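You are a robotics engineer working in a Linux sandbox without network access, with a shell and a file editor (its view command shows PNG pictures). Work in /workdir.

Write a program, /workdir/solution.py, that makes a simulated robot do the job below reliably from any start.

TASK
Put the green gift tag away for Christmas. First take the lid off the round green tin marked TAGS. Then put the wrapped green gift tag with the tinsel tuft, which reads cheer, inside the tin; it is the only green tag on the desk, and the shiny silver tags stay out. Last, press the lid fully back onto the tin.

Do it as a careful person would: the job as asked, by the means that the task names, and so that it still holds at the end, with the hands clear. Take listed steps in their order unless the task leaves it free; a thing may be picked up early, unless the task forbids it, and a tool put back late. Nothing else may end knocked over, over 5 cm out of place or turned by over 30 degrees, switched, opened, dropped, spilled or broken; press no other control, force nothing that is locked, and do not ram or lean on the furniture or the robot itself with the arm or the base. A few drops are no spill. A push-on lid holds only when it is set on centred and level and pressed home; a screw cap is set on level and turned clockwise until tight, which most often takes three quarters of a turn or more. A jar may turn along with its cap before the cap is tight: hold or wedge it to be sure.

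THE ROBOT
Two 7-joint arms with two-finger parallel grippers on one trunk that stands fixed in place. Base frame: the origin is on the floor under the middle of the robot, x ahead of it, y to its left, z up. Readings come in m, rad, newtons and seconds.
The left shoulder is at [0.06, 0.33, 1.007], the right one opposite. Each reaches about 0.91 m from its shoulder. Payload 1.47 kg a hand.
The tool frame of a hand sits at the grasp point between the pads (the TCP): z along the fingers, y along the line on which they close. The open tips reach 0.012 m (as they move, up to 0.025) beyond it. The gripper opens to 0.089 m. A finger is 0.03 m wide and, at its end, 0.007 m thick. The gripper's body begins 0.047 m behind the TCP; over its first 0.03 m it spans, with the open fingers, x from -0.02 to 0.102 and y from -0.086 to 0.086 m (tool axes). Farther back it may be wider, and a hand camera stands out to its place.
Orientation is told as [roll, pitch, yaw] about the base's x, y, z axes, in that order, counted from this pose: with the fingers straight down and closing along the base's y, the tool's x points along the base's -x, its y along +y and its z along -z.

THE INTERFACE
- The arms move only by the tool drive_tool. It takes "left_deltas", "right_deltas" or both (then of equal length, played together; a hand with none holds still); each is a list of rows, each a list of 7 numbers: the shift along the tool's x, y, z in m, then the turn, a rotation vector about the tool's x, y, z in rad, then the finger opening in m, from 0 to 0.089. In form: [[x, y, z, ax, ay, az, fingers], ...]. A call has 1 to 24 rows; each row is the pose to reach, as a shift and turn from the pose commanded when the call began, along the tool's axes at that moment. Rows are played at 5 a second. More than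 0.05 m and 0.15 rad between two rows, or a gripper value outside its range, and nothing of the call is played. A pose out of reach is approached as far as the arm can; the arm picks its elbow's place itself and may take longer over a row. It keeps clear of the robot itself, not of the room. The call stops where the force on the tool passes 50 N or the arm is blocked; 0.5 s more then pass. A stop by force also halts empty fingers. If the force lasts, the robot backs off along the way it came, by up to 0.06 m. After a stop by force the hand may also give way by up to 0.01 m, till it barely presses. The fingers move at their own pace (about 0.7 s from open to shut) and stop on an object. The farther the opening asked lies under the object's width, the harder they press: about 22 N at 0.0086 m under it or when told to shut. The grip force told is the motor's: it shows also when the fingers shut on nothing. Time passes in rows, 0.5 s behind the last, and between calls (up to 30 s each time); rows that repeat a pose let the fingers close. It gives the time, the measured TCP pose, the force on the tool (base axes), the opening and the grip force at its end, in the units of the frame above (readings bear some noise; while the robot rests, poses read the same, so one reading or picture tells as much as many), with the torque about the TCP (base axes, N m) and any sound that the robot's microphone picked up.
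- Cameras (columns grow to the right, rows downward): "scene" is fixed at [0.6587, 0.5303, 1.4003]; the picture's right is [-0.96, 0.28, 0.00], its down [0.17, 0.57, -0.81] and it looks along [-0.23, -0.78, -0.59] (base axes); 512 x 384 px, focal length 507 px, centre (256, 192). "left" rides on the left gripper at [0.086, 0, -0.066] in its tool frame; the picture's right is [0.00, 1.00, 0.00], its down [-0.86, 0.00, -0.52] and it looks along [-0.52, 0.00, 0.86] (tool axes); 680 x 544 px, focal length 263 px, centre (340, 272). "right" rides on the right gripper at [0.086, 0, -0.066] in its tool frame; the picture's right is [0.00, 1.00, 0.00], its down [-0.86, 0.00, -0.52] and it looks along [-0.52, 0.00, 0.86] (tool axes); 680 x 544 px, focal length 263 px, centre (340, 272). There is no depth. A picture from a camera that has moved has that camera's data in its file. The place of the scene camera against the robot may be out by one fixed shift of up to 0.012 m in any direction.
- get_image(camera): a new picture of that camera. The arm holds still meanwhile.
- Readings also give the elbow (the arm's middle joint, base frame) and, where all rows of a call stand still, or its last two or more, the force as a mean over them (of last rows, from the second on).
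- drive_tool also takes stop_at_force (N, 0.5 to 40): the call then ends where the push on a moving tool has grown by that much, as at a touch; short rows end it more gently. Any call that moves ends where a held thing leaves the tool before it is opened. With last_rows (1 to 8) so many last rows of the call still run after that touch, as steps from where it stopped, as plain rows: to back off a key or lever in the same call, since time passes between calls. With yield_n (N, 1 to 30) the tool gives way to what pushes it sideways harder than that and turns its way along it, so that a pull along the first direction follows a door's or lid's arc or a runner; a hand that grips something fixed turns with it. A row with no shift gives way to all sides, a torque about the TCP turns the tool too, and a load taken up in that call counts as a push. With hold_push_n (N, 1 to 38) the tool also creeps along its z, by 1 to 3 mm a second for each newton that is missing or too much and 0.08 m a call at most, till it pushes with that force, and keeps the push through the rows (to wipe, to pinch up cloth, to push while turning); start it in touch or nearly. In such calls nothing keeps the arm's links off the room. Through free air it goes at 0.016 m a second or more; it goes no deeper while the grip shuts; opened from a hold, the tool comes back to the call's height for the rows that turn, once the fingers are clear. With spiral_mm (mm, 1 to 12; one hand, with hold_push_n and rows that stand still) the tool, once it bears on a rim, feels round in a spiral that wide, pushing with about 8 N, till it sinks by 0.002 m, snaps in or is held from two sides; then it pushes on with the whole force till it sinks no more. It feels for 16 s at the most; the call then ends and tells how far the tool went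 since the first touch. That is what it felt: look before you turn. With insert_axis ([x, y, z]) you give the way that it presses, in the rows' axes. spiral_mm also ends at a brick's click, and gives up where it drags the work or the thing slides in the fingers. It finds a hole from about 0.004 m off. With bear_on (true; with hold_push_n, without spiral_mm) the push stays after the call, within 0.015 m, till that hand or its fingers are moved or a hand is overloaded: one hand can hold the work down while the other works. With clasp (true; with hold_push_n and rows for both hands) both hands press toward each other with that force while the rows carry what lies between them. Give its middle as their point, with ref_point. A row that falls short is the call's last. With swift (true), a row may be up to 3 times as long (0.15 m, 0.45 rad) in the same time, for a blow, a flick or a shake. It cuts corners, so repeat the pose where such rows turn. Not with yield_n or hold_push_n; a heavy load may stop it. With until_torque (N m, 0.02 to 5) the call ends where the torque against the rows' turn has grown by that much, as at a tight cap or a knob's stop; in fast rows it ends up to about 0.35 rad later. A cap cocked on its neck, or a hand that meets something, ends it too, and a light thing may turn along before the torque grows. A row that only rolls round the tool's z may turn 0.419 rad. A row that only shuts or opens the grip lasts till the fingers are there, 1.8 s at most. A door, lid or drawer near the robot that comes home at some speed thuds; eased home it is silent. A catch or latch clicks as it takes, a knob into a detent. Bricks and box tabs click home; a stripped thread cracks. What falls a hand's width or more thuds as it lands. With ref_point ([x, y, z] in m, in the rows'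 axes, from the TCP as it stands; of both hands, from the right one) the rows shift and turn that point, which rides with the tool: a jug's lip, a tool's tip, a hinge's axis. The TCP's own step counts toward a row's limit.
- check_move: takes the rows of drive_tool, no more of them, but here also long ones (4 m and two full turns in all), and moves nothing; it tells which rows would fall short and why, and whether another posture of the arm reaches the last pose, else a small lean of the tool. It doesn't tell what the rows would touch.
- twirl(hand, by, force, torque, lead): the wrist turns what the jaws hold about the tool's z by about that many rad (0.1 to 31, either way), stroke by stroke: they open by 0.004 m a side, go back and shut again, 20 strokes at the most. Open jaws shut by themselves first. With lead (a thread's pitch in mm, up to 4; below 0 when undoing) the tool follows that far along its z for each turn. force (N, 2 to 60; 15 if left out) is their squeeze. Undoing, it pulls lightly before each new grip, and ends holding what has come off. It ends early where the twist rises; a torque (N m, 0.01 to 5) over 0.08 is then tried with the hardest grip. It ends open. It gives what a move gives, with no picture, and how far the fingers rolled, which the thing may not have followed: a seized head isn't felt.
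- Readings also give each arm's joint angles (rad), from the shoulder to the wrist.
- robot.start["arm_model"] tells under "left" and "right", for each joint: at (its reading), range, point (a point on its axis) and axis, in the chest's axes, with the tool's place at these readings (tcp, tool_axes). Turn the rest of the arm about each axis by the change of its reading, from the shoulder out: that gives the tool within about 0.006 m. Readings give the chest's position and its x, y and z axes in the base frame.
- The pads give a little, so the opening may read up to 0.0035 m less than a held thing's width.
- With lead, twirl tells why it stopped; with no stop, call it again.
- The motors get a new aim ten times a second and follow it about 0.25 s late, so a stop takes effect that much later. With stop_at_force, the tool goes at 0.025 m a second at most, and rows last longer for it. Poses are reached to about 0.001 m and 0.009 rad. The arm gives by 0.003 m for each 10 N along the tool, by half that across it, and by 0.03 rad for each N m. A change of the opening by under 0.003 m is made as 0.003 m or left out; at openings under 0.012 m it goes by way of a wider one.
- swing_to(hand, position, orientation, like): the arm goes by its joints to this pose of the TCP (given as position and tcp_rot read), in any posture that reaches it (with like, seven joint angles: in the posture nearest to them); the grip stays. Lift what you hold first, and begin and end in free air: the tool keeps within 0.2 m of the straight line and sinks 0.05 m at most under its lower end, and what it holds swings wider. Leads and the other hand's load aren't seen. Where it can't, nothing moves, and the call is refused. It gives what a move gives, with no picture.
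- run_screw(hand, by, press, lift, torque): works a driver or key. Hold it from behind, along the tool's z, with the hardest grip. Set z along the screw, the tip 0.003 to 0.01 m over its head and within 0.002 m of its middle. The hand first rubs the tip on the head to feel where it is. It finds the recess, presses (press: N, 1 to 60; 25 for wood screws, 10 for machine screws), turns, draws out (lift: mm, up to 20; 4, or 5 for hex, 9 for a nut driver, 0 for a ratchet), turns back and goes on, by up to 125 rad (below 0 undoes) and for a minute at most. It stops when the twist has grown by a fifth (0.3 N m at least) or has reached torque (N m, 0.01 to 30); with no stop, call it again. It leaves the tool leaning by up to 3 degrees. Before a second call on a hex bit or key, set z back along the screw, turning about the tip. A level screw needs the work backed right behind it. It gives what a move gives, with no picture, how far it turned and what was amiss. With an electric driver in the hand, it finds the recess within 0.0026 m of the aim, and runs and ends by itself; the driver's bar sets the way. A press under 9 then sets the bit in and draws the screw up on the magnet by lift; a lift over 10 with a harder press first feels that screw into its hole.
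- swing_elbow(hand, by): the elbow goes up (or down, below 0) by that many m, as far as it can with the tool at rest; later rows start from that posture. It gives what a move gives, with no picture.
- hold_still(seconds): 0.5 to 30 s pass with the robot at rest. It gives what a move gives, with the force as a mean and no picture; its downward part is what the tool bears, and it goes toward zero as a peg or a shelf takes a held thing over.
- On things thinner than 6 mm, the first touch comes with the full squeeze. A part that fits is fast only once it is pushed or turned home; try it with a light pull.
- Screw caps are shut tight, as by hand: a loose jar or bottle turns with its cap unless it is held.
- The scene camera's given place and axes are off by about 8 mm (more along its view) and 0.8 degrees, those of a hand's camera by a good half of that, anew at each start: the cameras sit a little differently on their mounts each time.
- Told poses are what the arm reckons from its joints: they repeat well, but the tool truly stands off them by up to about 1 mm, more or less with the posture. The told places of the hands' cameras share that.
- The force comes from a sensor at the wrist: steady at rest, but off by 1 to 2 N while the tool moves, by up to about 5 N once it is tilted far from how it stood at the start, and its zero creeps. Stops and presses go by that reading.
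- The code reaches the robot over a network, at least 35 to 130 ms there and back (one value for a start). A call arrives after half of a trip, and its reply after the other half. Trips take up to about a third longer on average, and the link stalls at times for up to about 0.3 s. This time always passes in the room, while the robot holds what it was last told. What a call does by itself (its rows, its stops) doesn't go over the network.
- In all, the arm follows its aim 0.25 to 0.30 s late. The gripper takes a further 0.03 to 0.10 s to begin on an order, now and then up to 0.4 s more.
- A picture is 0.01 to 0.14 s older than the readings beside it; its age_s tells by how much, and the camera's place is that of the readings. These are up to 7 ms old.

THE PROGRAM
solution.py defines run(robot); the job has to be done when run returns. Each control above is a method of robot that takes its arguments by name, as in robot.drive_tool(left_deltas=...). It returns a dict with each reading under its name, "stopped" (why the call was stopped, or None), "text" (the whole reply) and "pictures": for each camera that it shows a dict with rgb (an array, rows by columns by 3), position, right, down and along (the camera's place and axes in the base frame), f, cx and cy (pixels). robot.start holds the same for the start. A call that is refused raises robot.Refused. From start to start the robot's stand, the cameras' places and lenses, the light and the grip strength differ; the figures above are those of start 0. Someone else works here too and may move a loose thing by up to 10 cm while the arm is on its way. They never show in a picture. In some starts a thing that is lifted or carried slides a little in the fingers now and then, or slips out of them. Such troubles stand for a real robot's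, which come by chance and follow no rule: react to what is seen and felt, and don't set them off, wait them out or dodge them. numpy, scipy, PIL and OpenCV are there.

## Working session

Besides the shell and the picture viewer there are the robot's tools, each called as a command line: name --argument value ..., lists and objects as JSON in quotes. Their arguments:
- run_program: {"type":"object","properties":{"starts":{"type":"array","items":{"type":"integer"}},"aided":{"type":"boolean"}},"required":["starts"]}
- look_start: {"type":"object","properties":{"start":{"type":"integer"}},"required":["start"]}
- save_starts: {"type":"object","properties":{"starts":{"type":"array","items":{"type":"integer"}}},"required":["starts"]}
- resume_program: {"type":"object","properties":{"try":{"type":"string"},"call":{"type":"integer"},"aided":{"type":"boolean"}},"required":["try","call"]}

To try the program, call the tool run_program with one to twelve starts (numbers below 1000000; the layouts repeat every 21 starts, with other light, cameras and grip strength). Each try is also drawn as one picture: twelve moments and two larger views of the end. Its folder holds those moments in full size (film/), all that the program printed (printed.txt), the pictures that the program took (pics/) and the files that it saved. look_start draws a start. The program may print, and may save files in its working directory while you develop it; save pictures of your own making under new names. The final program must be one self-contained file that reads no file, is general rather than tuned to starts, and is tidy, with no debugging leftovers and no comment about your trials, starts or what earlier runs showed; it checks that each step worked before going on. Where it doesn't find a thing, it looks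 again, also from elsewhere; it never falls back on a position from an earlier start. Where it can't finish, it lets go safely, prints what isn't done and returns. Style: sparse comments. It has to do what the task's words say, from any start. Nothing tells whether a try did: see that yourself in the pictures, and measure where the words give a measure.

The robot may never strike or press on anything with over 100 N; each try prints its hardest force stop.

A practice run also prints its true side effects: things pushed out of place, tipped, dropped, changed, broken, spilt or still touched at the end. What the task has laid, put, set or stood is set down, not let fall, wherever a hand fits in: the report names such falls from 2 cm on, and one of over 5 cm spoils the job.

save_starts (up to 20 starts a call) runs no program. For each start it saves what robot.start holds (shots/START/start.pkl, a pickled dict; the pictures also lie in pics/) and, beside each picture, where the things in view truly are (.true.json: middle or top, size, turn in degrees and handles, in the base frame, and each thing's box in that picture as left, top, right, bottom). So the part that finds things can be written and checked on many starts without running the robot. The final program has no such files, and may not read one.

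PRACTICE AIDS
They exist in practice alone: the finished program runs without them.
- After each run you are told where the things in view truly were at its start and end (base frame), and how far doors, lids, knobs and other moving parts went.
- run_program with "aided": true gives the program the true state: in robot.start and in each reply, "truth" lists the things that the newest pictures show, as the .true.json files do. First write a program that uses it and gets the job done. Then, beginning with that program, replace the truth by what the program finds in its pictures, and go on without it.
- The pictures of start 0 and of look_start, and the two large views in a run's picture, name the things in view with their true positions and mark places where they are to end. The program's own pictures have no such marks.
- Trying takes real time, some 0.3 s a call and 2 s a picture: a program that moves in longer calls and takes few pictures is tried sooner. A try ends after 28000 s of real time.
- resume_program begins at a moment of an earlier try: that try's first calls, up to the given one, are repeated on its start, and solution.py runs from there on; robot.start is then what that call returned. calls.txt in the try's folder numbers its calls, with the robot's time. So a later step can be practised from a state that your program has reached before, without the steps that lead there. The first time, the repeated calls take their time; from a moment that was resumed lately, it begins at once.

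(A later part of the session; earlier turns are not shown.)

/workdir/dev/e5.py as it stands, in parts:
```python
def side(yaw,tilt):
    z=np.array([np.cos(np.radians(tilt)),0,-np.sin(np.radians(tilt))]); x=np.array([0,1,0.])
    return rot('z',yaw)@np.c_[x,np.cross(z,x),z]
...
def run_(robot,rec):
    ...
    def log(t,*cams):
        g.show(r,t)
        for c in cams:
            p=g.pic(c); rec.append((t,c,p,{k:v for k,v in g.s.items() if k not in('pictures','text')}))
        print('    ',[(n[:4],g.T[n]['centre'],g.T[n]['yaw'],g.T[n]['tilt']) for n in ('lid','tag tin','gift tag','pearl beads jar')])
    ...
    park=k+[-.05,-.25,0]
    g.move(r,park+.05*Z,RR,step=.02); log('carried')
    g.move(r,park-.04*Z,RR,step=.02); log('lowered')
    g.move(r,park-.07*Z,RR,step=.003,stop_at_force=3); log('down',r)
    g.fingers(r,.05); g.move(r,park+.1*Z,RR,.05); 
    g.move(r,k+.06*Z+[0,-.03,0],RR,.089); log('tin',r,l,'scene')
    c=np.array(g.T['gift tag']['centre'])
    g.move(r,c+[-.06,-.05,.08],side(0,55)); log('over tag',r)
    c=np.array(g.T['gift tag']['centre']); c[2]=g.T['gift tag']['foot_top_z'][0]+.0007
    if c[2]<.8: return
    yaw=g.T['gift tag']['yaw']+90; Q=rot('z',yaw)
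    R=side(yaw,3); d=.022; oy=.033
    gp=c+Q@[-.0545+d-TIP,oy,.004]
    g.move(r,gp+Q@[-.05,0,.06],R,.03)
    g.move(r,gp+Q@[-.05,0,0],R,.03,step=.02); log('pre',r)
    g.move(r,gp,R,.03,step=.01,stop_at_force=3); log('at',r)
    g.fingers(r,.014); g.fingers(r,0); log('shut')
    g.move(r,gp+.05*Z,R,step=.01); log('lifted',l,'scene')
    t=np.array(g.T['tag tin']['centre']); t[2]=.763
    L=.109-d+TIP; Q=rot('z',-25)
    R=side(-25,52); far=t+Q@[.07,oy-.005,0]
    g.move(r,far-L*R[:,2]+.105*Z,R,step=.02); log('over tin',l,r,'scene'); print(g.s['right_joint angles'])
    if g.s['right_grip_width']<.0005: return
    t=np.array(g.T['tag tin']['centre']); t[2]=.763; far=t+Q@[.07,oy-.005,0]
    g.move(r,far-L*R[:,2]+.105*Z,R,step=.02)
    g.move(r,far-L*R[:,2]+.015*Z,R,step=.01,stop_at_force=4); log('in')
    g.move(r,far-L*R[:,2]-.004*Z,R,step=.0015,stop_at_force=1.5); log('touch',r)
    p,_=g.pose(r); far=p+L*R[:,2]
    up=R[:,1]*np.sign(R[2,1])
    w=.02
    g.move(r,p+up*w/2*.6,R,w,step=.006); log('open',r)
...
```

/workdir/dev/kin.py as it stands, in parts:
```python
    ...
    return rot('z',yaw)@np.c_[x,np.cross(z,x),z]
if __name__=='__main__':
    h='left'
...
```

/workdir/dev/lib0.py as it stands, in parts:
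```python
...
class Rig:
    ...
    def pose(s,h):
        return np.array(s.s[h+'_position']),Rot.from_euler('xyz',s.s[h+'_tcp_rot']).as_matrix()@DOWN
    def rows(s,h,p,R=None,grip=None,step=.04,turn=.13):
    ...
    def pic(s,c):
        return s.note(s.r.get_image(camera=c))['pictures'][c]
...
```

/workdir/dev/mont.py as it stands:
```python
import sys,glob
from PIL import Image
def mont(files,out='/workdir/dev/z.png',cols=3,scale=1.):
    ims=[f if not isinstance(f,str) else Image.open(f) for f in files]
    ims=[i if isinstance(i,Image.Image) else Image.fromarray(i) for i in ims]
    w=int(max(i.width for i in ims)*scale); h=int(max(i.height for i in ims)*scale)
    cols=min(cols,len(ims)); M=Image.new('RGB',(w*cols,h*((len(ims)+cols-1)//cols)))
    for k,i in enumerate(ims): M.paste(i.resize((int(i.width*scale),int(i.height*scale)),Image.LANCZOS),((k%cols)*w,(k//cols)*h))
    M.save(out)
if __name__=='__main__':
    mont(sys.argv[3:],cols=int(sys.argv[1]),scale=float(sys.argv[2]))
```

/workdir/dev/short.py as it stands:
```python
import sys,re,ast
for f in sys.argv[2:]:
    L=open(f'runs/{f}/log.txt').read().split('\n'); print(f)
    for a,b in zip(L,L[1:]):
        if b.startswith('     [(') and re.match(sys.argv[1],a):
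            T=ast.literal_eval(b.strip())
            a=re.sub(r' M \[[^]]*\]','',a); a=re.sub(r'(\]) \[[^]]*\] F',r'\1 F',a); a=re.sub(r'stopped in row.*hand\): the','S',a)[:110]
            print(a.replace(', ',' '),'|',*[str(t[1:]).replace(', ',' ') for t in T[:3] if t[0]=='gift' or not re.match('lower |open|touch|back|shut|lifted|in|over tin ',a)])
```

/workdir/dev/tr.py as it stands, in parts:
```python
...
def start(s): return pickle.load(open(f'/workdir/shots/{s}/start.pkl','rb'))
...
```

run_program --starts '[19,20,21,22,23,24,25,26,27,28,29,30]' --aided true

```text
start 19: the program ran to its end; ended at 88 s after 72 calls; force stops 0; side effects: none; picture: runs/009_start19/film.png
truly, at the start (base frame, m): tag tin middle [0.62, -0.1, 0.801], turned -90.0 degrees; gift tag middle [0.6, 0.14, 0.833], turned -90.0 degrees; lid middle [0.62, -0.1, 0.847], turned -90.0 degrees; pearl beads jar middle [0.6, 0.14, 0.792], turned -90.0 degrees
truly, at the end (base frame, m): tag tin middle [0.62, -0.1, 0.801], turned -90.0 degrees; gift tag middle [0.645, -0.111, 0.768], turned -115.0 degrees
truly, parts that move: cover of the winter card turns from 0 (shut) to 170 (open) degrees: -0 at the start, -0 to -0 on the way, -0 at the end

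start 20: the program ran to its end; ended at 93 s after 72 calls; force stops 0; side effects: none; picture: runs/009_start20/film.png
truly, at the start (base frame, m): tag tin middle [0.62, -0.1, 0.801], turned -90.0 degrees; gift tag middle [0.6, 0.14, 0.833], turned -90.0 degrees; pearl beads jar middle [0.6, 0.14, 0.792], turned -90.0 degrees; lid middle [0.62, -0.1, 0.847], turned -90.0 degrees
truly, at the end (base frame, m): tag tin middle [0.62, -0.1, 0.801], turned -90.0 degrees; gift tag middle [0.644, -0.114, 0.768], turned -121.0 degrees
truly, parts that move: cover of the winter card turns from 0 (shut) to 170 (open) degrees: -0 at the start, -0 to -0 on the way, -0 at the end

start 21: the program ran to its end; ended at 85 s after 72 calls; force stops 0; side effects: none; picture: runs/009_start21/film.png
truly, at the start (base frame, m): tag tin middle [0.62, -0.15, 0.801], turned -90.0 degrees; gift tag middle [0.6, 0.09, 0.833], turned -90.0 degrees; lid middle [0.62, -0.15, 0.847], turned -90.0 degrees; pearl beads jar middle [0.6, 0.09, 0.792], turned -90.0 degrees
truly, at the end (base frame, m): tag tin middle [0.622, -0.149, 0.801], turned -90.0 degrees; gift tag middle [0.646, -0.162, 0.768], turned -117.0 degrees
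truly, parts that move: cover of the winter card turns from 0 (shut) to 170 (open) degrees: -0 at the start, -0 to -0 on the way, -0 at the end

start 22: the program ran to its end; ended at 91 s after 72 calls; force stops 0; side effects: none; picture: runs/009_start22/film.png
truly, at the start (base frame, m): tag tin middle [0.57, -0.05, 0.801], turned -90.0 degrees; gift tag middle [0.55, 0.19, 0.833], turned -90.0 degrees; lid middle [0.57, -0.05, 0.847], turned -90.0 degrees; pearl beads jar middle [0.55, 0.19, 0.792], turned -90.0 degrees
truly, at the end (base frame, m): tag tin middle [0.574, -0.049, 0.801], turned -90.0 degrees; gift tag middle [0.598, -0.063, 0.768], turned -120.0 degrees
truly, parts that move: cover of the winter card turns from 0 (shut) to 170 (open) degrees: -0 at the start, -0 to -0 on the way, -0 at the end

start 23: the program ran to its end; ended at 88 s after 72 calls; force stops 0; side effects: none; picture: runs/009_start23/film.png
truly, at the start (base frame, m): tag tin middle [0.62, -0.1, 0.801], turned -90.0 degrees; gift tag middle [0.6, 0.14, 0.833], turned -90.0 degrees; lid middle [0.62, -0.1, 0.847], turned -90.0 degrees; pearl beads jar middle [0.6, 0.14, 0.792], turned -90.0 degrees
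truly, at the end (base frame, m): tag tin middle [0.619, -0.1, 0.801], turned -90.0 degrees; gift tag middle [0.643, -0.114, 0.768], turned -120.0 degrees
truly, parts that move: cover of the winter card turns from 0 (shut) to 170 (open) degrees: -0 at the start, -0 to -0 on the way, -0 at the end

start 24: the program ran to its end; ended at 93 s after 72 calls; force stops 0; side effects: none; picture: runs/009_start24/film.png
truly, at the start (base frame, m): tag tin middle [0.62, -0.15, 0.801], turned -90.0 degrees; gift tag middle [0.6, 0.09, 0.833], turned -90.0 degrees; pearl beads jar middle [0.6, 0.09, 0.792], turned -90.0 degrees; lid middle [0.62, -0.15, 0.847], turned -90.0 degrees
truly, at the end (base frame, m): tag tin middle [0.621, -0.15, 0.801], turned -90.0 degrees; gift tag middle [0.645, -0.164, 0.768], turned -121.0 degrees
truly, parts that move: cover of the winter card turns from 0 (shut) to 170 (open) degrees: -0 at the start, -0 to -0 on the way, -0 at the end

start 25: the program ran to its end; ended at 95 s after 72 calls; force stops 0; side effects: none; picture: runs/009_start25/film.png
truly, at the start (base frame, m): tag tin middle [0.57, -0.05, 0.801], turned -90.0 degrees; gift tag middle [0.55, 0.19, 0.833], turned -90.0 degrees; lid middle [0.57, -0.05, 0.847], turned -90.0 degrees; pearl beads jar middle [0.55, 0.19, 0.792], turned -90.0 degrees
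truly, at the end (base frame, m): tag tin middle [0.571, -0.049, 0.801], turned -90.0 degrees; gift tag middle [0.595, -0.063, 0.768], turned -120.0 degrees
truly, parts that move: cover of the winter card turns from 0 (shut) to 170 (open) degrees: -0 at the start, -0 to -0 on the way, -0 at the end

start 26: the program ran to its end; ended at 94 s after 72 calls; force stops 0; side effects: none; picture: runs/009_start26/film.png
truly, at the start (base frame, m): tag tin middle [0.62, -0.1, 0.801], turned -90.0 degrees; gift tag middle [0.6, 0.14, 0.833], turned -90.0 degrees; pearl beads jar middle [0.6, 0.14, 0.792], turned -90.0 degrees; lid middle [0.62, -0.1, 0.847], turned -90.0 degrees
truly, at the end (base frame, m): tag tin middle [0.62, -0.1, 0.801], turned -90.0 degrees; gift tag middle [0.644, -0.113, 0.768], turned -119.0 degrees
truly, parts that move: cover of the winter card turns from 0 (shut) to 170 (open) degrees: -0 at the start, -0 to -0 on the way, -0 at the end

start 27: the program ran to its end; ended at 92 s after 72 calls; force stops 0; side effects: none; picture: runs/009_start27/film.png
truly, at the start (base frame, m): tag tin middle [0.62, -0.15, 0.801], turned -90.0 degrees; gift tag middle [0.6, 0.09, 0.833], turned -90.0 degrees; lid middle [0.62, -0.15, 0.847], turned -90.0 degrees; pearl beads jar middle [0.6, 0.09, 0.792], turned -90.0 degrees
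truly, at the end (base frame, m): tag tin middle [0.621, -0.15, 0.801], turned -90.0 degrees; gift tag middle [0.645, -0.164, 0.768], turned -120.0 degrees
truly, parts that move: cover of the winter card turns from 0 (shut) to 170 (open) degrees: -0 at the start, -0 to -0 on the way, -0 at the end

start 28: the program ran to its end; ended at 90 s after 72 calls; force stops 0; side effects: none; picture: runs/009_start28/film.png
truly, at the start (base frame, m): tag tin middle [0.57, -0.05, 0.801], turned -90.0 degrees; gift tag middle [0.55, 0.19, 0.833], turned -90.0 degrees; pearl beads jar middle [0.55, 0.19, 0.792], turned -90.0 degrees; lid middle [0.57, -0.05, 0.847], turned -90.0 degrees; paper sheet middle [0.731, 0.305, 0.761], its own corners [[0.71, 0.432, 0.759], [0.607, 0.338, 0.759], [0.752, 0.178, 0.762], [0.855, 0.272, 0.762]], 100% lying open; paper sheet middle [0.734, 0.31, 0.761], its own corners [[0.71, 0.436, 0.759], [0.609, 0.34, 0.759], [0.757, 0.183, 0.762], [0.859, 0.279, 0.762]], 100% lying open
truly, at the end (base frame, m): tag tin middle [0.571, -0.049, 0.801], turned -90.0 degrees; gift tag middle [0.595, -0.063, 0.768], turned -120.0 degrees
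truly, parts that move: cover of the winter card turns from 0 (shut) to 170 (open) degrees: -0 at the start, -0 to -0 on the way, -0 at the end

start 29: the program ran to its end; ended at 38 s after 35 calls; force stops 0; side effects: none; picture: runs/009_start29/film.png
truly, at the start (base frame, m): tag tin middle [0.62, -0.1, 0.801], turned -90.0 degrees; gift tag middle [0.6, 0.14, 0.833], turned -90.0 degrees; lid middle [0.62, -0.1, 0.847], turned -90.0 degrees; pearl beads jar middle [0.6, 0.14, 0.792], turned -90.0 degrees
truly, at the end (base frame, m): tag tin middle [0.62, -0.1, 0.801], turned -90.0 degrees; gift tag middle [0.6, 0.14, 0.833], turned -90.0 degrees; pearl beads jar middle [0.6, 0.14, 0.792], turned -90.0 degrees; cover of the winter card middle [0.848, -0.02, 0.763], turned to -0.0 degrees (shut 0.0, open 170.0); winter card middle [0.848, -0.02, 0.762], turned -90.0 degrees; lid middle [0.571, -0.349, 0.776], turned -90.0 degrees; craft mat middle [0.9, 0.0, 0.76], turned -90.0 degrees; gift tag middle [0.896, 0.135, 0.771], turned -76.0 degrees; gift tag middle [0.972, 0.065, 0.768], turned -70.0 degrees; gift tag middle [0.993, -0.046, 0.771], turned -106.0 degrees; paper sheet middle [0.781, 0.255, 0.761], its own corners [[0.76, 0.382, 0.759], [0.657, 0.288, 0.759], [0.802, 0.128, 0.762], [0.905, 0.222, 0.762]], 100% lying open; gift tag middle [0.989, 0.026, 0.773], turned -67.0 degrees; paper sheet middle [0.784, 0.26, 0.761], its own corners [[0.76, 0.386, 0.759], [0.659, 0.29, 0.759], [0.807, 0.133, 0.762], [0.909, 0.229, 0.762]], 100% lying open
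truly, parts that move: cover of the winter card turns from 0 (shut) to 170 (open) degrees: -0 at the start, -0 to -0 on the way, -0 at the end

start 30: the program ran to its end; ended at 86 s after 72 calls; force stops 0; side effects: none; picture: runs/009_start30/film.png
truly, at the start (base frame, m): tag tin middle [0.62, -0.15, 0.801], turned -90.0 degrees; gift tag middle [0.6, 0.09, 0.833], turned -90.0 degrees; lid middle [0.62, -0.15, 0.847], turned -90.0 degrees; jar lid middle [0.6, 0.09, 0.822], turned -90.0 degrees; pearl beads jar middle [0.6, 0.09, 0.792], turned -90.0 degrees
truly, at the end (base frame, m): tag tin middle [0.619, -0.15, 0.801], turned -90.0 degrees; gift tag middle [0.643, -0.162, 0.768], turned -116.0 degrees
truly, parts that move: cover of the winter card turns from 0 (shut) to 170 (open) degrees: -0 at the start, -0 to -0 on the way, -0 at the end
```

```bash
cd /workdir; cat > dev/slides.py <<'E'
import sys,re,ast,glob,numpy as np
for f in sorted(glob.glob(sys.argv[1]),key=lambda f:int(f.split('start')[1])):
    L=open(f+'/log.txt').read().split('\n'); out=[]
    for a,b in zip(L,L[1:]):
        if not b.startswith('     [('): continue
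        T=ast.literal_eval(b.strip()); n=a.split(' t ')[0]; p=np.array(ast.literal_eval(re.search(r'\[[^]]*\]',a).group(0)))
        if n in('lift','carried','lowered','lift2','over tin2'):
            d=((T[0][1]-p+[0,0,.0265])*1000).round().astype(int)
            if abs(d).max()>2 or T[0][3]>2: out.append(f'{n} lid {d} tilt {T[0][3]} yaw {T[0][2]}')
        if n in('over tin','in'):
            d=((T[2][1]-p-[.022,-.047,-.044])*1000).round().astype(int)
            if abs(d).max()>2: out.append(f'{n} tag {d} yaw {T[2][2]} tilt {T[2][3]}')
        if n=='end': out.append(f'end {T[0][1][2]} {T[0][3]}')
        if 'held thing' in a: out.append('LEFT '+n)
    print(f[5:],out)
E
python3 dev/slides.py 'runs/00[89]*'
```

```text
008_start7 ['end 0.847 0']
008_start8 ['end 0.847 0']
008_start9 ['end 0.847 0']
008_start10 ['end 0.847 0']
008_start11 ['end 0.847 0']
008_start12 ['over tin tag [ 13   5 -12] yaw -106.0 tilt 52', 'in tag [ 13   4 -12] yaw -106.0 tilt 51', 'end 0.847 0']
008_start13 ['carried lid [ 0  0 -3] tilt 3 yaw -91.0', 'lowered lid [ 0  1 -3] tilt 3 yaw -91.0', 'in tag [ 3  3 -1] yaw -112.0 tilt 52', 'lift2 lid [  -2    0 -101] tilt 2 yaw -92.0', 'over tin2 lid [  -4   -5 -106] tilt 0 yaw -92.0', 'LEFT over tin2', 'end 0.776 0']
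008_start14 ['lowered lid [ -1   1 -20] tilt 0 yaw -90.0', 'LEFT lowered', 'over tin2 lid [ 1  1 -4] tilt 6 yaw -94.0', 'end 0.847 0']
008_start15 ['end 0.847 0']
008_start16 ['end 0.847 0']
008_start17 ['over tin tag [-1  0  3] yaw -115.0 tilt 52', 'end 0.847 0']
008_start18 ['end 0.847 0']
009_start19 ['carried lid [ 0  0 -3] tilt 2 yaw -86.0', 'lowered lid [ 1  0 -4] tilt 1 yaw -86.0', 'over tin tag [ 5  2 -3] yaw -110.0 tilt 52', 'in tag [ 4  3 -4] yaw -111.0 tilt 52', 'end 0.847 0']
009_start20 ['end 0.847 0']
009_start21 ['carried lid [   7   16 -106] tilt 0 yaw -89.0', 'LEFT carried', 'lowered lid [  8  17 -16] tilt 0 yaw -89.0', 'end 0.847 0']
009_start22 ['end 0.847 0']
009_start23 ['end 0.847 0']
009_start24 ['end 0.847 0']
009_start25 ['over tin tag [-1  1  3] yaw -115.0 tilt 52', 'in tag [-2  0  4] yaw -115.0 tilt 52', 'end 0.847 0']
009_start26 ['lift2 lid [-1  1 -3] tilt 0 yaw -90.0', 'over tin2 lid [ 0  1 -4] tilt 0 yaw -89.0', 'end 0.847 0']
009_start27 ['end 0.847 0']
009_start28 ['end 0.847 0']
009_start29 ['over tin tag [-54 262 -79] yaw -90.0 tilt 0']
009_start30 ['carried lid [ 0 -1 -3] tilt 3 yaw -89.0', 'lowered lid [ 0  0 -3] tilt 3 yaw -89.0', 'end 0.847 0']
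```

```bash
cd /workdir; python3 dev/short.py "at|shut|lifted|over tin " 009_start29 008_start12;  python3 dev/short.py "grip|lift2|over tin2" 008_start13; grep -h "^lifted\|^at \|^shut" runs/009_start29/log.txt;  python3 dev/short.py "in|touch|open|lower " 008_start12 008_start13 008_start17;
```

```text
009_start29
at t 31.4 [0.5224 0.1233 0.9033] F [0.0 0.1 -1.0] w 0.0296 0.1  | ([0.571 -0.349 0.776] -90.0 0) ([0.62 -0.1 0.801] -90.0 0) ([0.6 0.14 0.833] -90.0 0)
shut t 33.6 [0.5221 0.1235 0.9031] F [0.2 0.2 -1.0] w 0.0 19.4  | ([0.6 0.14 0.833] -90.0 0)
lifted t 34.5 [0.5219 0.1235 0.903] F [0.2 0.3 -0.8] w 0.0 19.6  | ([0.6 0.14 0.833] -90.0 0)
over tin t 37.8 [0.632 -0.0755 0.9562] F [-0.5 0.6 -0.7] w 0.0 19.5  | ([0.6 0.14 0.833] -90.0 0)
008_start12
at t 34.2 [0.5429 0.173 0.8325] F [1.5 -0.8 -2.2] w 0.0295 0.0  | ([0.57 -0.35 0.776] -90.0 0) ([0.62 -0.1 0.801] -90.0 0) ([0.6 0.14 0.833] -90.0 0)
shut t 36.4 [0.5428 0.173 0.8325] F [1.7 -0.8 -2.2] w 0.0016 24.0  | ([0.6 0.14 0.835] -90.0 3)
lifted t 38.3 [0.5428 0.1727 0.8831] F [1.6 -1.1 -2.1] w 0.0016 23.9  | ([0.6 0.139 0.885] -90.0 3)
over tin t 42.1 [0.633 -0.0756 0.9557] F [1.7 -1.1 -1.0] w 0.0016 24.3  | ([0.668 -0.118 0.9] -106.0 52)
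008_start13
grip t 9.6 [0.6195 -0.1004 0.8742] F [-1.7 0.2 3.6] w 0.0212 28.2  | ([0.62 -0.1 0.847] -90.0 0) ([0.62 -0.1 0.801] -90.0 0) ([0.6 0.14 0.833] -90.0 0)
grip t 66.9 [0.5703 -0.3495 0.803] F [0.8 0.2 1.4] w 0.0212 27.9  | ([0.57 -0.349 0.776] -91.0 0) ([0.62 -0.1 0.801] -90.0 0) ([0.644 -0.112 0.768] -116.0 0)
lift2 t 68.7 [0.5699 -0.3488 0.9081] F [-0.3 0.0 0.5] w 0.0207 1.1  | ([0.568 -0.349 0.781] -92.0 2) ([0.62 -0.1 0.801] -90.0 0) ([0.644 -0.112 0.768] -116.0 0)
over tin2 t 69.3 [0.5711 -0.3431 0.9082] F [0.4 0.0 0.5] w 0.0 22.6 S held thing left the tool; the comman | ([0.567 -0.348 0.776] -92.0 0) ([0.62 -0.1 0.801] -90.0 0) ([0.644 -0.112 0.768] -116.0 0)
at t 31.4 [0.5224, 0.1233, 0.9033] [0.997, 0.005, -1.572] F [0.0, 0.1, -1.0] M [0.0, -0.11, -0.01] w 0.0296 0.1 
shut t 33.6 [0.5221, 0.1235, 0.9031] [1.004, 0.004, -1.573] F [0.2, 0.2, -1.0] M [-0.01, -0.1, -0.01] w 0.0 19.4 
lifted t 34.5 [0.5219, 0.1235, 0.903] [1.004, 0.004, -1.573] F [0.2, 0.3, -0.8] M [-0.01, -0.06, -0.02] w 0.0 19.6 
008_start12
in t 47.8 [0.6328 -0.0751 0.8705] F [1.1 -0.5 -0.6] w 0.0016 24.4 S force on the tool changed by as much a | ([0.668 -0.118 0.815] -106.0 51)
touch t 48.9 [0.6333 -0.0754 0.8709] F [1.4 -0.3 -0.9] w 0.0016 24.0 S force on the tool changed by as muc | ([0.668 -0.119 0.815] -106.0 52)
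open t 50.5 [0.6375 -0.0773 0.8749] F [1.1 -0.3 -1.2] w 0.02 0.0  | ([0.674 -0.113 0.81] -105.0 54)
lower 0.3 t 51.8 [0.6278 -0.0731 0.8656] F [0.4 -0.7 -1.3] w 0.0229 0.0  | ([0.666 -0.111 0.805] -106.0 44)
lower 0.7 t 53.4 [0.6187 -0.0677 0.8521] F [0.9 -0.2 -0.6] w 0.0268 0.0  | ([0.646 -0.107 0.768] -105.0 0)
lower 1.0 t 55.0 [0.6132 -0.0666 0.8356] F [0.4 -0.4 -0.6] w 0.0301 0.1  | ([0.646 -0.107 0.768] -105.0 0)
008_start13
in t 46.4 [0.6335 -0.0755 0.8653] F [0.2 -0.3 0.2] w 0.0016 23.9  | ([0.658 -0.12 0.82] -112.0 52)
touch t 48.5 [0.6333 -0.0753 0.8568] F [0.3 -0.1 0.5] w 0.0016 24.0 S force on the tool changed by as much | ([0.658 -0.12 0.811] -112.0 52)
open t 49.9 [0.6375 -0.0775 0.8608] F [0.0 0.2 0.1] w 0.02 0.1  | ([0.662 -0.118 0.807] -116.0 49)
lower 0.3 t 51.3 [0.6273 -0.0723 0.8523] F [0.4 0.0 0.4] w 0.0228 0.1  | ([0.657 -0.116 0.801] -117.0 38)
lower 0.7 t 53.1 [0.6192 -0.0682 0.838] F [0.2 0.0 0.3] w 0.0269 0.0  | ([0.644 -0.112 0.768] -116.0 0)
lower 1.0 t 54.8 [0.6135 -0.0666 0.8219] F [-0.1 0.2 0.2] w 0.0299 0.2  | ([0.644 -0.112 0.768] -116.0 0)
008_start17
in t 48.6 [0.6333 -0.0751 0.8663] F [1.5 1.1 1.6] w 0.0016 18.0  | ([0.654 -0.122 0.824] -115.0 52)
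touch t 51.8 [0.6332 -0.0746 0.8508] F [1.6 1.1 1.6] w 0.0016 18.2 S force on the tool changed by as much  | ([0.654 -0.121 0.809] -115.0 52)
open t 53.2 [0.6378 -0.0773 0.8546] F [1.2 0.7 1.1] w 0.02 0.1  | ([0.655 -0.121 0.808] -117.0 49)
lower 0.3 t 54.4 [0.6273 -0.0722 0.8455] F [0.6 1.2 1.3] w 0.0228 0.1  | ([0.653 -0.119 0.8] -120.0 37)
lower 0.7 t 55.9 [0.6187 -0.0671 0.8324] F [0.5 0.9 0.4] w 0.0268 0.1  | ([0.644 -0.114 0.768] -120.0 0)
lower 1.0 t 57.6 [0.615 -0.0657 0.8213] F [1.0 0.0 1.6] w 0.0296 0.0 S force on the tool changed by as muc | ([0.644 -0.114 0.768] -120.0 0)
```

```bash
cd /workdir; grep -v "^     " runs/009_start29/log.txt | cut -c1-200 | sed -n '7,10p'; sed -n '20,28p' runs/009_start29/calls.txt | cut -c1-330; python3 - <<'E'
import pickle
for s in (29,26):
  for r in pickle.load(open(f'runs/009_start{s}/rec.pkl','rb')):
    if r[1]=='right' and r[0] in('over lid','tin','over tag','pre','at','over tin'): print(s,r[0],r[3]['right_joint angles'],r[3]['right_elbow'],[k for k in r[3] if not k.startswith(('left_','right_','chest','clock','truth','arm_','stopped')) and 'joints allow' not in k])
E
```

```text
tin t 25.4 [0.6203, -0.1291, 0.9199] [-0.002, 0.0, -1.569] F [-0.5, 0.4, 0.2] M [-0.03, -0.05, 0.01] w 0.0888 0.1 
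over tag t 27.9 [0.5404, 0.09, 0.9144] [0.611, 0.002, -1.569] F [0.1, 0.4, -0.3] M [-0.04, 0.0, -0.03] w 0.0888 0.1 
pre t 30.4 [0.5211, 0.1236, 0.9046] [0.997, 0.005, -1.572] F [0.4, -0.1, -0.9] M [0.02, -0.07, 0.02] w 0.03 0.0 
at t 31.4 [0.5224, 0.1233, 0.9033] [0.997, 0.005, -1.572] F [0.0, 0.1, -1.0] M [0.0, -0.11, -0.01] w 0.0296 0.1 
20 27.9 s drive_tool
21 28.0 s get_image
22 29.5 s drive_tool
23 30.4 s drive_tool
24 30.5 s get_image
25 31.4 s drive_tool
26 31.5 s get_image
27 32.6 s drive_tool
28 33.6 s drive_tool
29 over lid [2.815, -0.618, -2.225, 1.487, -0.501, 1.285, -0.929] [0.2591, -0.3529, 1.227] ['taken']
29 tin [2.772, -0.681, -2.169, 1.531, -0.579, 1.243, -0.883] [0.2688, -0.3639, 1.2158] ['taken', 'heard']
29 over tag [3.063, -0.719, -1.986, 1.794, -1.414, 1.073, 0.073] [0.2719, -0.298, 1.2131] ['taken', 'heard']
29 pre [3.061, -1.389, -1.564, 1.957, -2.363, 1.785, 0.223] [0.3511, -0.3009, 1.06] ['taken', 'heard', 'right hand out of reach, approached as far as the arm can']
29 at [3.06, -1.389, -1.566, 1.955, -2.363, 1.782, 0.223] [0.3511, -0.3009, 1.06] ['taken', 'heard', 'right hand out of reach, approached as far as the arm can']
29 over tin [2.737, -1.457, -1.283, 1.799, -2.077, 1.948, 0.079] [0.346, -0.3979, 1.0549] ['taken', 'heard', 'right hand out of reach, approached as far as the arm can']
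26 over lid [0.78, 0.501, -0.567, 1.501, 0.279, 1.225, -1.398] [0.2069, -0.224, 1.243] ['taken']
26 tin [0.775, 0.522, -0.552, 1.553, 0.288, 1.152, -1.405] [0.211, -0.22, 1.2389] ['taken', 'heard']
26 over tag [1.506, 0.504, -0.784, 1.902, -0.227, 0.456, -0.524] [0.1081, -0.1593, 1.2458] ['taken', 'heard']
26 pre [1.92, 1.211, -0.991, 1.733, -1.222, 0.66, 1.03] [0.0041, -0.0479, 1.083] ['taken', 'heard']
26 at [1.792, 1.262, -1.0, 1.625, -1.243, 0.613, 1.025] [0.04, -0.0401, 1.0692] ['taken', 'heard']
26 over tin [1.147, 0.394, -0.674, 1.843, -0.508, 0.656, -0.23] [0.1521, -0.207, 1.262] ['taken', 'heard']
```

```bash
cd /workdir
python3 - <<'E'
import sys; sys.path.insert(0,'dev')
import pickle,glob,cv2; from mont import mont; from tr import *
for s in range(40):
    d=start(s); a=d['right_joint angles']; b=d['left_joint angles']
    if abs(a[2])>.9 or abs(b[2])>.9: print(s,a,b)
P=np.array([[*start(s)['left_position'],*start(s)['right_position']] for s in range(40)]); print(P.min(0),P.max(0))
rec=pickle.load(open('runs/009_start21/rec.pkl','rb')); print([(r[3].get('taken'),r[3].get('heard')) for r in rec[3:5]])
ims=[]
for s in (21,26):
    rec=pickle.load(open(f'runs/009_start{s}/rec.pkl','rb'))
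    I=[r for r in rec if r[0]=='over lid2'][0][2]['rgb']
    ims.append(cv2.resize(((I[300:480,100:580]/255.)**.55*255).astype('uint8'),None,fx=3,fy=3,interpolation=cv2.INTER_CUBIC))
mont(ims,cols=1)
E
```

```text
20 [1.096, -0.443, -0.407, 1.922, -0.171, 1.632, -2.424] [1.658, -0.668, -0.929, 2.016, -0.518, 1.567, -2.292]
36 [1.545, -0.614, -0.929, 1.93, -0.482, 1.609, -2.443] [0.857, -0.281, -0.197, 1.827, -0.054, 1.592, -2.475]
[ 0.3523  0.0685  1.0557  0.3288 -0.2654  1.0619] [ 0.4446  0.2161  1.1607  0.44   -0.1116  1.1634]
[('', 'thud'), ('', 'thud')]
```

View /workdir/dev/z.png

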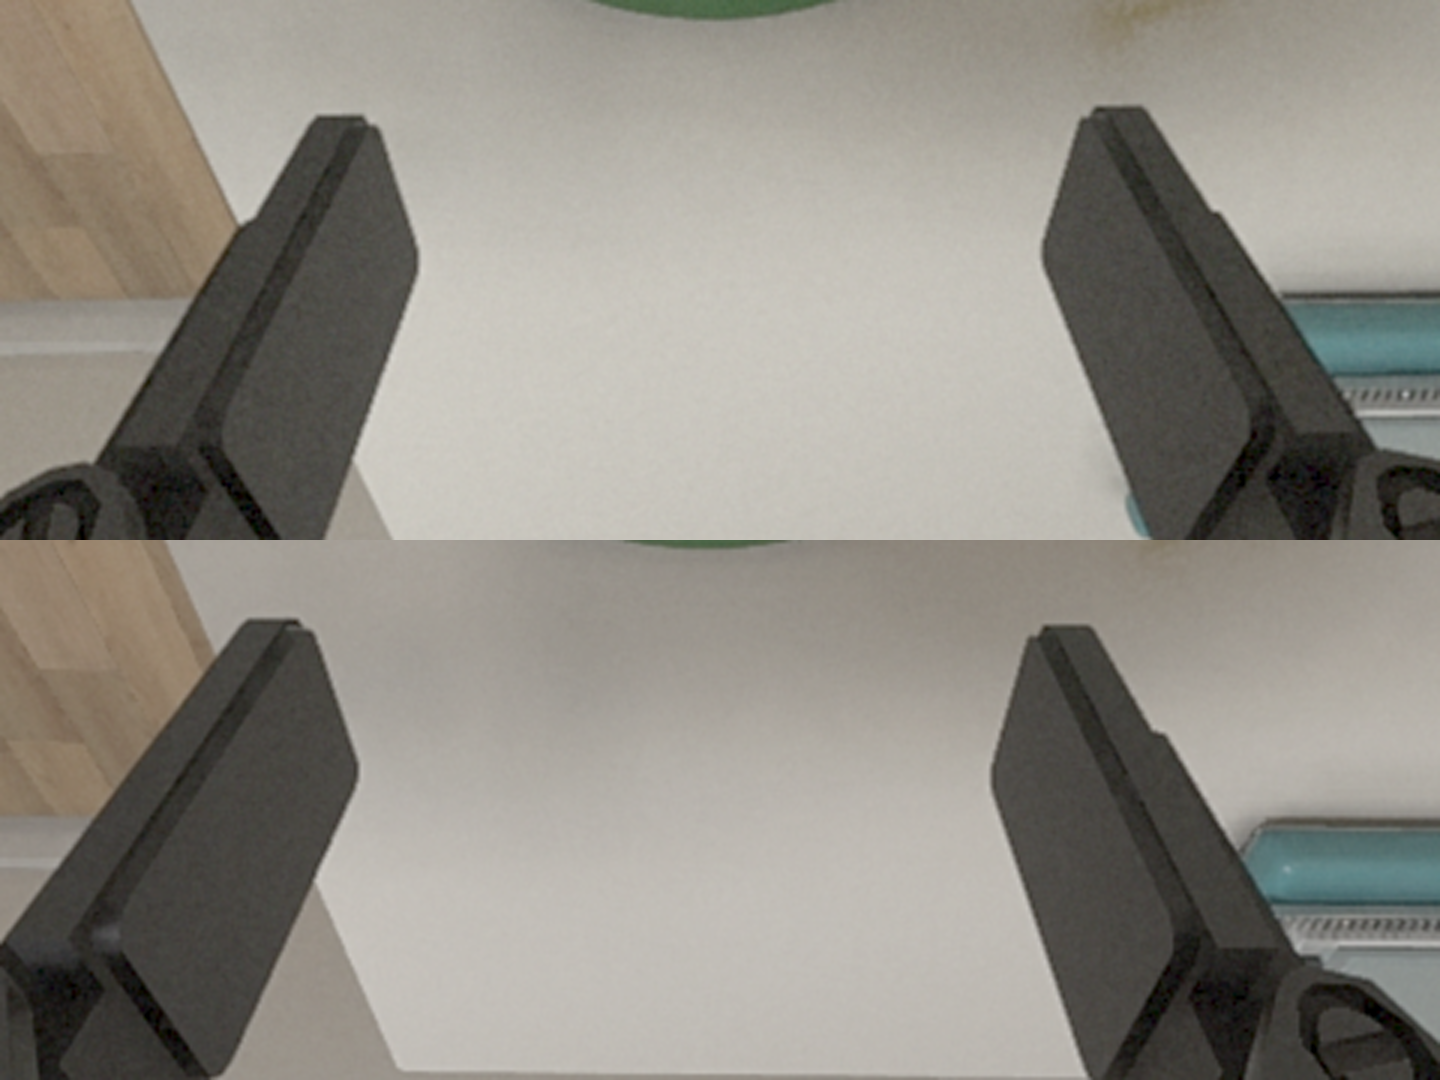

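```bash
cd /workdir; cat > dev/v0.py <<'E'
import cv2
import numpy as np
from scipy.optimize import least_squares
from scipy.spatial.transform import Rotation

X, Y, Z = np.eye(3)
DOWN = np.diag([-1.0, 1.0, -1.0])
def spin(v): return Rotation.from_rotvec(v).as_matrix()
def unit(v): return v / np.linalg.norm(v, axis=-1, keepdims=True)
def ring(radius, z, n=120):
    a = np.linspace(0, 2 * np.pi, n, endpoint=False)
    return np.c_[radius * np.cos(a), radius * np.sin(a), np.full(n, z)]
def tip_reach(w): return float(np.interp(w, [0, 0.02, 0.04, 0.06, 0.075, 0.089], [0.0245, 0.025, 0.024, 0.0212, 0.0175, 0.0125]))
class View:
    def __init__(s, pic, hand=None, mount=np.zeros(6)):
        s.rgb=np.asarray(pic['rgb'],np.uint8)
        s.lab = cv2.GaussianBlur(cv2.cvtColor(s.rgb.astype(np.float32) / 255, cv2.COLOR_RGB2Lab), (0, 0), 0.8)
        s.told=np.array(pic['position']),np.c_[pic['right'],pic['down'],pic['along']]
        s.f=pic['f']; s.c=np.array([pic['cx'],pic['cy']]); s.hand=hand
        s.remount(mount); s.free=np.ones(s.lab.shape[:2],np.float32)
    def remount(s,m):
        s.eye=s.told[0]+s.told[1]@m[:3]; s.axes=s.told[1]@spin(m[3:])
    def project(s,P):
        q=(P-s.eye)@s.axes
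        return s.c+s.f*q[...,:2]/np.maximum(q[...,2:],.005)
    def sample(s,img,uv):
        m=uv.reshape(-1,uv.shape[-2],2).astype(np.float32)
        return cv2.remap(img,m,None,cv2.INTER_LINEAR).reshape(uv.shape[:-1]+img.shape[2:])
    def snap(s,uv,n,reach,contrast):
        t=np.arange(-reach-1,reach+1.01,.25)
        pts=uv[:,None]+t[:,None]*n[:,None]
        prof=s.sample(s.lab,pts)
        score=contrast(prof[:,:-8],prof[:,8:])
        k=score.argmax(1)
        return uv+t[4:-4][k,None]*n,(score.max(1)>2.5)&(k>0)&(k<score.shape[1]-1)&(s.sample(s.free,pts).min(1)>.99)
E
cat > dev/cal.py <<'E'
import sys; sys.path.insert(0,'/workdir/dev')
from v0 import *
import pickle,glob
np.set_printoptions(precision=2,suppress=True,linewidth=200)
def load(f):
    out={}
    for n,c,p,st in pickle.load(open(f+'/rec.pkl','rb')):
        hand=None if c=='scene' else (np.array(st[c+'_position']),Rotation.from_euler('xyz',st[c+'_tcp_rot']).as_matrix()@DOWN,st[c+'_grip_width'])
        T={t['name']:t for t in st['truth'] if not(t['name']=='gift tag' and t['centre'][0]>.8)}
        out.setdefault((n,c),(p,hand,T))
    return out
def fingers(w,g):
    xo,yo,zt,zp,xp,yp=g
    P=[];N=[]
    for s in(-1,1):
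        for a,b,n,k in(((xo,yo,zt-.002),(xo,yo,zt-.010),(0,1,0),6),((xo,.003,zt),(xo,.006,zt),(0,0,1),4),((.011,yp,zp),(-.011,yp,zp),(0,0,1),10),((xp,yp,zp-.004),(xp,yp,zp-.03),(-1,0,0),14)):
            P.append((np.linspace(a,b,k)+[0,w/2,0])*[1,s,1]); N.append(np.tile(unit(np.subtract(b,a))*[1,s,1]*s,(k,1)))
    return np.vstack(P),np.vstack(N)
def fout(v,g):
    p,R,w=v.hand; P,D=fingers(w,g); P=P@R.T+p; uv=v.project(P); d=unit(v.project(P+1e-4*D@R.T)-uv)
    return uv,np.c_[-d[:,1],d[:,0]]
lum=lambda i,o:o[...,0]-i[...,0]
anyc=lambda i,o:np.linalg.norm(o-i,axis=-1)
G=np.array([.015,.0072,.0125,.0125,-.015,0])
def coarse(v,g):
    v.remount(np.zeros(6)); p,R,w=v.hand; P=fingers(w,g)[0]@R.T+p; n=fout(v,g)[1]
    a=np.arange(-.014,.0141,.0014); S=np.stack(np.meshgrid(a,a,a),-1).reshape(-1,3)
    uv=v.project(P-(S@v.axes.T)[:,None]); L=np.clip(v.lab[...,0],15,40)
    sc=(v.sample(L,uv+3*n)-v.sample(L,uv-3*n)).mean(1)
    return np.r_[S[sc.argmax()],0,0,0]
DIRS=ring(1,0,72)[:,:2]
def hull(v,P):
    uv=v.project(P); return uv[(uv@DIRS.T).argmax(0)],DIRS
if __name__=='__main__':
    runs=sorted(glob.glob('/workdir/runs/00[789]_*')); data=[]
    for f in runs:
        D=load(f)
        if ('over lid2','right') not in D: continue
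        v=View(*D['over lid2','right'][:2]); m=coarse(v,G)
        for r in(4,2):
            v.remount(m); uv,n=fout(v,G); tg,ok=v.snap(uv,n,r,lum)
            def res(m): v.remount(m); return np.r_[((fout(v,G)[0]-tg)*n).sum(1)[ok],m[3:]/.002]
            m=least_squares(res,m,x_scale=.001).x
        obs=[]
        for k,nm in(('over lid','lid'),('over lid2','lid'),('lift','lid'),('tin','tag tin')):
            p,h,T=D[k,'right']; u=View(p,h,m); t=T[nm]; c=np.r_[t['centre'][:2],t['foot_top_z'][0]]
            if k=='lift': continue
            mod=ring(.1005,.0145) if nm=='lid' else ring(.098,.085); x=np.zeros(3)
            for r in(8,3,2):
                uv,nn=hull(u,mod+c+x); t2,o2=u.snap(uv,nn,r,anyc)
                rr=least_squares(lambda x:((hull(u,mod+c+x)[0]-t2)*nn).sum(1)[o2],x,loss='cauchy',f_scale=.7,x_scale=.001); x=rr.x
            o2[np.flatnonzero(o2)[abs(rr.fun)>1]]=False
            u.lab=u.rgb=u.free=None
            obs.append((u,nm,c,t2,o2,x))
        v.lab=v.rgb=v.free=None
        print(f[-7:],m*1000,ok.sum(),res(m).std().round(2),*[o[-1]*1000 for o in obs])
        data.append((v,m,tg,n,ok,obs))
    pickle.dump(data,open('/workdir/dev/cal.pkl','wb'))
E
python3 dev/cal.py
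```

```text
_start0 [-1.7  -2.69  0.62 -0.06 -0.24 -0.5 ] 48 0.2 [ 1.32  0.11 -3.48] [ 1.   -0.08 -4.03] [ 1.01 -0.46 -3.68]
_start1 [ 1.   -3.09 13.63 -0.22  0.35  0.77] 49 0.41 [-1.7  -0.88 -3.04] [-0.91 -1.31 -3.85] [ 0.91  0.32 -1.87]
_start3 [-0.2  -4.04 10.74 -0.    0.88  1.66] 48 0.25 [-0.09 -1.14 -2.72] [ 0.39 -1.1  -3.65] [-0.51 -0.7  -2.8 ]
_start4 [ -3.49   3.68 -10.89   0.03   0.43   0.99] 48 0.21 [-1.09 -2.25 -3.16] [-1.4  -2.37 -4.3 ] [-0.87 -2.38 -3.14]
_start5 [ 9.84 -1.92 -9.03 -0.   -0.14 -0.33] 48 0.19 [-0.72 -2.02 -4.46] [-0.98 -2.04 -4.28] [-0.47 -1.53 -3.57]
_start6 [-1.84 -0.01 -3.81 -0.05  0.61  2.39] 48 0.35 [-1.1   0.36 -4.15] [-0.94 -0.61 -3.77] [-0.76  1.11 -3.39]
start10 [ 0.77  0.58 -3.74  0.03  1.15  2.39] 48 0.37 [-1.52 -1.09 -2.58] [-1.22 -0.88 -3.14] [-0.92 -1.14 -2.28]
start11 [ -1.3  -10.29  -7.15  -0.05  -0.73  -2.17] 48 0.32 [ 0.05  0.04 -3.85] [ 0.12 -0.23 -4.11] [ 0.42 -0.23 -3.71]
start12 [ 1.2  -0.43 -5.35 -0.13 -1.44 -4.  ] 48 0.51 [ 0.3  -0.17 -3.33] [ 0.64 -0.26 -3.7 ] [-0.37 -0.26 -3.51]
start13 [-1.12 -1.39  3.62  0.09  0.67  0.9 ] 48 0.26 [-0.68 -1.5  -2.58] [-0.78 -2.01 -3.78] [-1.08 -1.8  -2.64]
start14 [-1.67  1.43 11.09  0.09  0.65  1.09] 48 0.24 [-0.25 -1.8  -2.97] [ 0.06 -1.72 -3.64] [ 1.08 -1.88 -2.11]
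start15 [ 1.92 -4.19 -9.87  0.04  0.02 -0.06] 34 0.22 [-0.32  0.21 -3.81] [ 0.43  0.27 -3.69] [ 0.5   0.3  -3.41]
start16 [-4.15 -0.63  1.9  -0.01 -0.73 -1.8 ] 48 0.28 [ 0.68  0.24 -2.83] [ 0.96 -0.25 -3.45] [ 0.09  0.34 -2.42]
start17 [ 2.99 -5.62  8.56  0.   -0.16 -0.28] 48 0.17 [ 0.1  -1.62 -3.47] [-0.41 -2.26 -4.41] [ 0.6  -1.57 -2.58]
start18 [-2.61 -5.38  1.04  0.02  0.62  1.45] 48 0.25 [-0.15 -2.04 -2.77] [-0.64 -2.23 -4.02] [-0.4  -2.52 -2.75]
_start7 [ 0.45 -2.48  4.62 -0.19  0.31  0.14] 48 0.25 [ 0.54  0.63 -3.52] [-0.31  0.78 -4.3 ] [ 0.72  0.64 -3.63]
_start8 [-5.51 -1.18  3.83 -0.01 -0.62 -1.72] 48 0.26 [ 0.55 -0.66 -2.4 ] [ 1.26  0.09 -3.54] [ 0.72 -0.99 -1.96]
_start9 [-2.55  3.21  4.36 -0.05  0.41  0.91] 48 0.2 [-0.53 -1.15 -3.6 ] [-0.15 -0.91 -3.77] [-0.52 -0.85 -3.35]
start19 [-2.84 -0.3  -1.76  0.    0.13 -0.14] 48 0.18 [-0.25 -0.37 -2.96] [ 0.05 -0.55 -3.67] [-0.47 -0.12 -2.31]
start20 [ 3.33 -1.31  3.56 -0.09 -1.64 -4.44] 48 0.52 [ 0.82  0.98 -3.56] [ 0.19  1.07 -3.95] [ 0.88  0.49 -3.23]
start21 [-1.91 -4.72  6.61 -0.09  1.59  4.41] 48 0.53 [-0.97 -2.09 -4.41] [-1.59 -2.07 -4.56] [-0.66 -1.44 -4.24]
start22 [-1.95 -1.24 11.49 -0.21 -0.21 -0.21] 48 0.19 [-1.5   0.18 -3.38] [-1.3   0.82 -4.11] [-1.5   0.78 -2.87]
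start23 [  2.46   5.09 -11.69   0.05   0.19   0.04] 48 0.2 [-0.18 -2.95 -3.06] [-0.41 -2.39 -3.94] [ 0.19 -2.6  -2.83]
start24 [-1.99 -4.72 -5.24 -0.12 -0.91 -2.74] 48 0.36 [ 0.3   1.01 -3.48] [ 0.88 -0.32 -3.69] [ 0.49  1.18 -3.02]
start25 [ -5.57   4.59 -10.41  -0.1    0.04   0.31] 48 0.17 [-0.85  1.28 -3.55] [ 0.37  2.02 -3.91] [-0.59  1.14 -3.09]
start26 [ 6.24 -0.87  7.8   0.09 -0.81 -3.34] 48 0.44 [ 0.57 -1.16 -2.07] [ 0.22 -1.62 -3.04] [-0.18 -0.61 -2.57]
start27 [ 2.42 -2.79  2.73 -0.1  -2.06 -5.31] 48 0.61 [ 0.92  0.74 -2.71] [ 1.39 -0.29 -3.18] [ 0.42  1.78 -3.74]
start28 [ 3.21 -2.94 -5.25 -0.1   0.68  1.48] 48 0.26 [ 0.59  1.07 -2.15] [-1.21  0.28 -4.64] [-0.68  1.   -3.18]
start30 [ 4.05  0.23 12.52 -0.09  0.14 -0.75] 48 0.24 [-0.29 -1.52 -3.47] [-1.02 -1.48 -4.08] [ 0.04 -1.65 -3.13]
```

```bash
cd /workdir; cat > dev/cal2.py <<'E'
from cal import *
data=pickle.load(open('/workdir/dev/cal.pkl','rb'))
def res1(d,g,m):
    v,_,tg,n,ok,obs=d; v.remount(m[:6]); out=[((fout(v,g[:6])[0]-tg)*n).sum(1)[ok]*2,m[3:6]/.006*.3,m[6:]/.0006*.3]
    for i,(u,nm,c,t2,o2,_) in enumerate(obs):
        u.remount(m[:6]); mod=ring(g[6],g[7]) if nm=='lid' else ring(g[8],.085)
        out.append(((hull(u,mod+c+m[6+3*i:9+3*i])[0]-t2)*DIRS).sum(1)[o2]*.5)
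    return np.concatenate(out)
g0=np.r_[G,.1005,.0145,.098]; N=len(data)
x0=np.r_[g0,np.concatenate([np.r_[d[1],np.zeros(9)] for d in data])]
def res(x): return np.concatenate([res1(d,x[:9],x[9+15*i:24+15*i]) for i,d in enumerate(data)])
from scipy.sparse import lil_matrix
S=lil_matrix((len(res(x0)),len(x0))); S[:,:9]=1; k=0
for i,d in enumerate(data):
    n=len(res1(d,g0,x0[9+15*i:24+15*i])); S[k:k+n,9+15*i:24+15*i]=1; k+=n
from scipy.optimize._numdiff import approx_derivative
x=x0
for it in range(4):
    J=approx_derivative(res,x,sparsity=S,abs_step=1e-6,method='2-point').toarray(); x=x-np.linalg.lstsq(J,res(x),rcond=None)[0]
print(x[:9]*1000,res(x).std()); M=x[9:].reshape(-1,15)*1000; print(M.mean(0),M.std(0),abs(M).max(0))
E
cd dev; python3 cal2.py
```

```text
[ 15.61   7.95  12.5   10.81 -13.38  -0.64  98.15  15.88  96.3 ] 0.22197386687994686
[-0.34 -1.83  0.5  -5.11  2.02 -1.7  -0.12  0.13 -0.04 -0.12 -0.14  0.04 -0.05  0.01  0.  ] [3.19 3.28 7.46 4.84 4.19 5.29 0.62 0.51 0.57 0.56 0.48 0.37 0.62 0.71 0.58] [ 9.54 10.7  12.98 14.29 10.47 11.85  1.48  0.93  1.23  1.32  1.    0.79  1.56  1.56  1.2 ]
```

```bash
cd /workdir/dev; sed -i 's/^G=np.array.*/G=np.array([.0156,.008,.0125,.0108,-.0134,-.0006])/; s/ring(.1005,.0145) if nm==.lid. else ring(.098,.085)/ring(.0982,.016) if nm=="lid" else ring(.0963,.085)/' cal.py; python3 cal.py >/dev/null; cat > t.py <<'E'
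from cal import *
from mont import mont
data=pickle.load(open('cal.pkl','rb'))
E=np.array([np.concatenate([o[-1] for o in d[5]]) for d in data])*1000; print(E.mean(0),E.std(0),abs(E).max(0))
runs=[f for f in sorted(glob.glob('/workdir/runs/00[789]_*')) if not f.endswith('29')]
acc=[]
for f,d in zip(runs,data):
    p,h,T=load(f)['over tag','right']; v=View(p,h,d[1]); c=np.r_[T['gift tag']['centre'][:2],.829]
    a=np.arange(-.07,.07,.0002); P=np.stack(np.meshgrid(a,-a),-1); P=np.dstack([P,0*P[...,0]])+c
    acc.append(v.sample(v.rgb,v.project(P)))
ims=[np.mean(acc,0).astype('uint8'),acc[3].copy()]
for I in ims[:1]:
    for k in range(0,700,50): I[k,::4]=255; I[::4,k]=255
D=load(runs[2]); ims.append(cv2.resize(D['over tin','left'][0]['rgb'][200:480,0:280],(700,700)))
mont(ims)
E
python3 t.py
```

```text
[-0.16  0.92 -0.13 -0.17  0.79 -0.05 -0.06  0.7   0.11] [0.78 1.13 0.6  0.83 1.11 0.39 0.68 1.25 0.61] [1.62 2.87 1.44 1.59 3.56 0.82 1.5  3.07 1.45]
```

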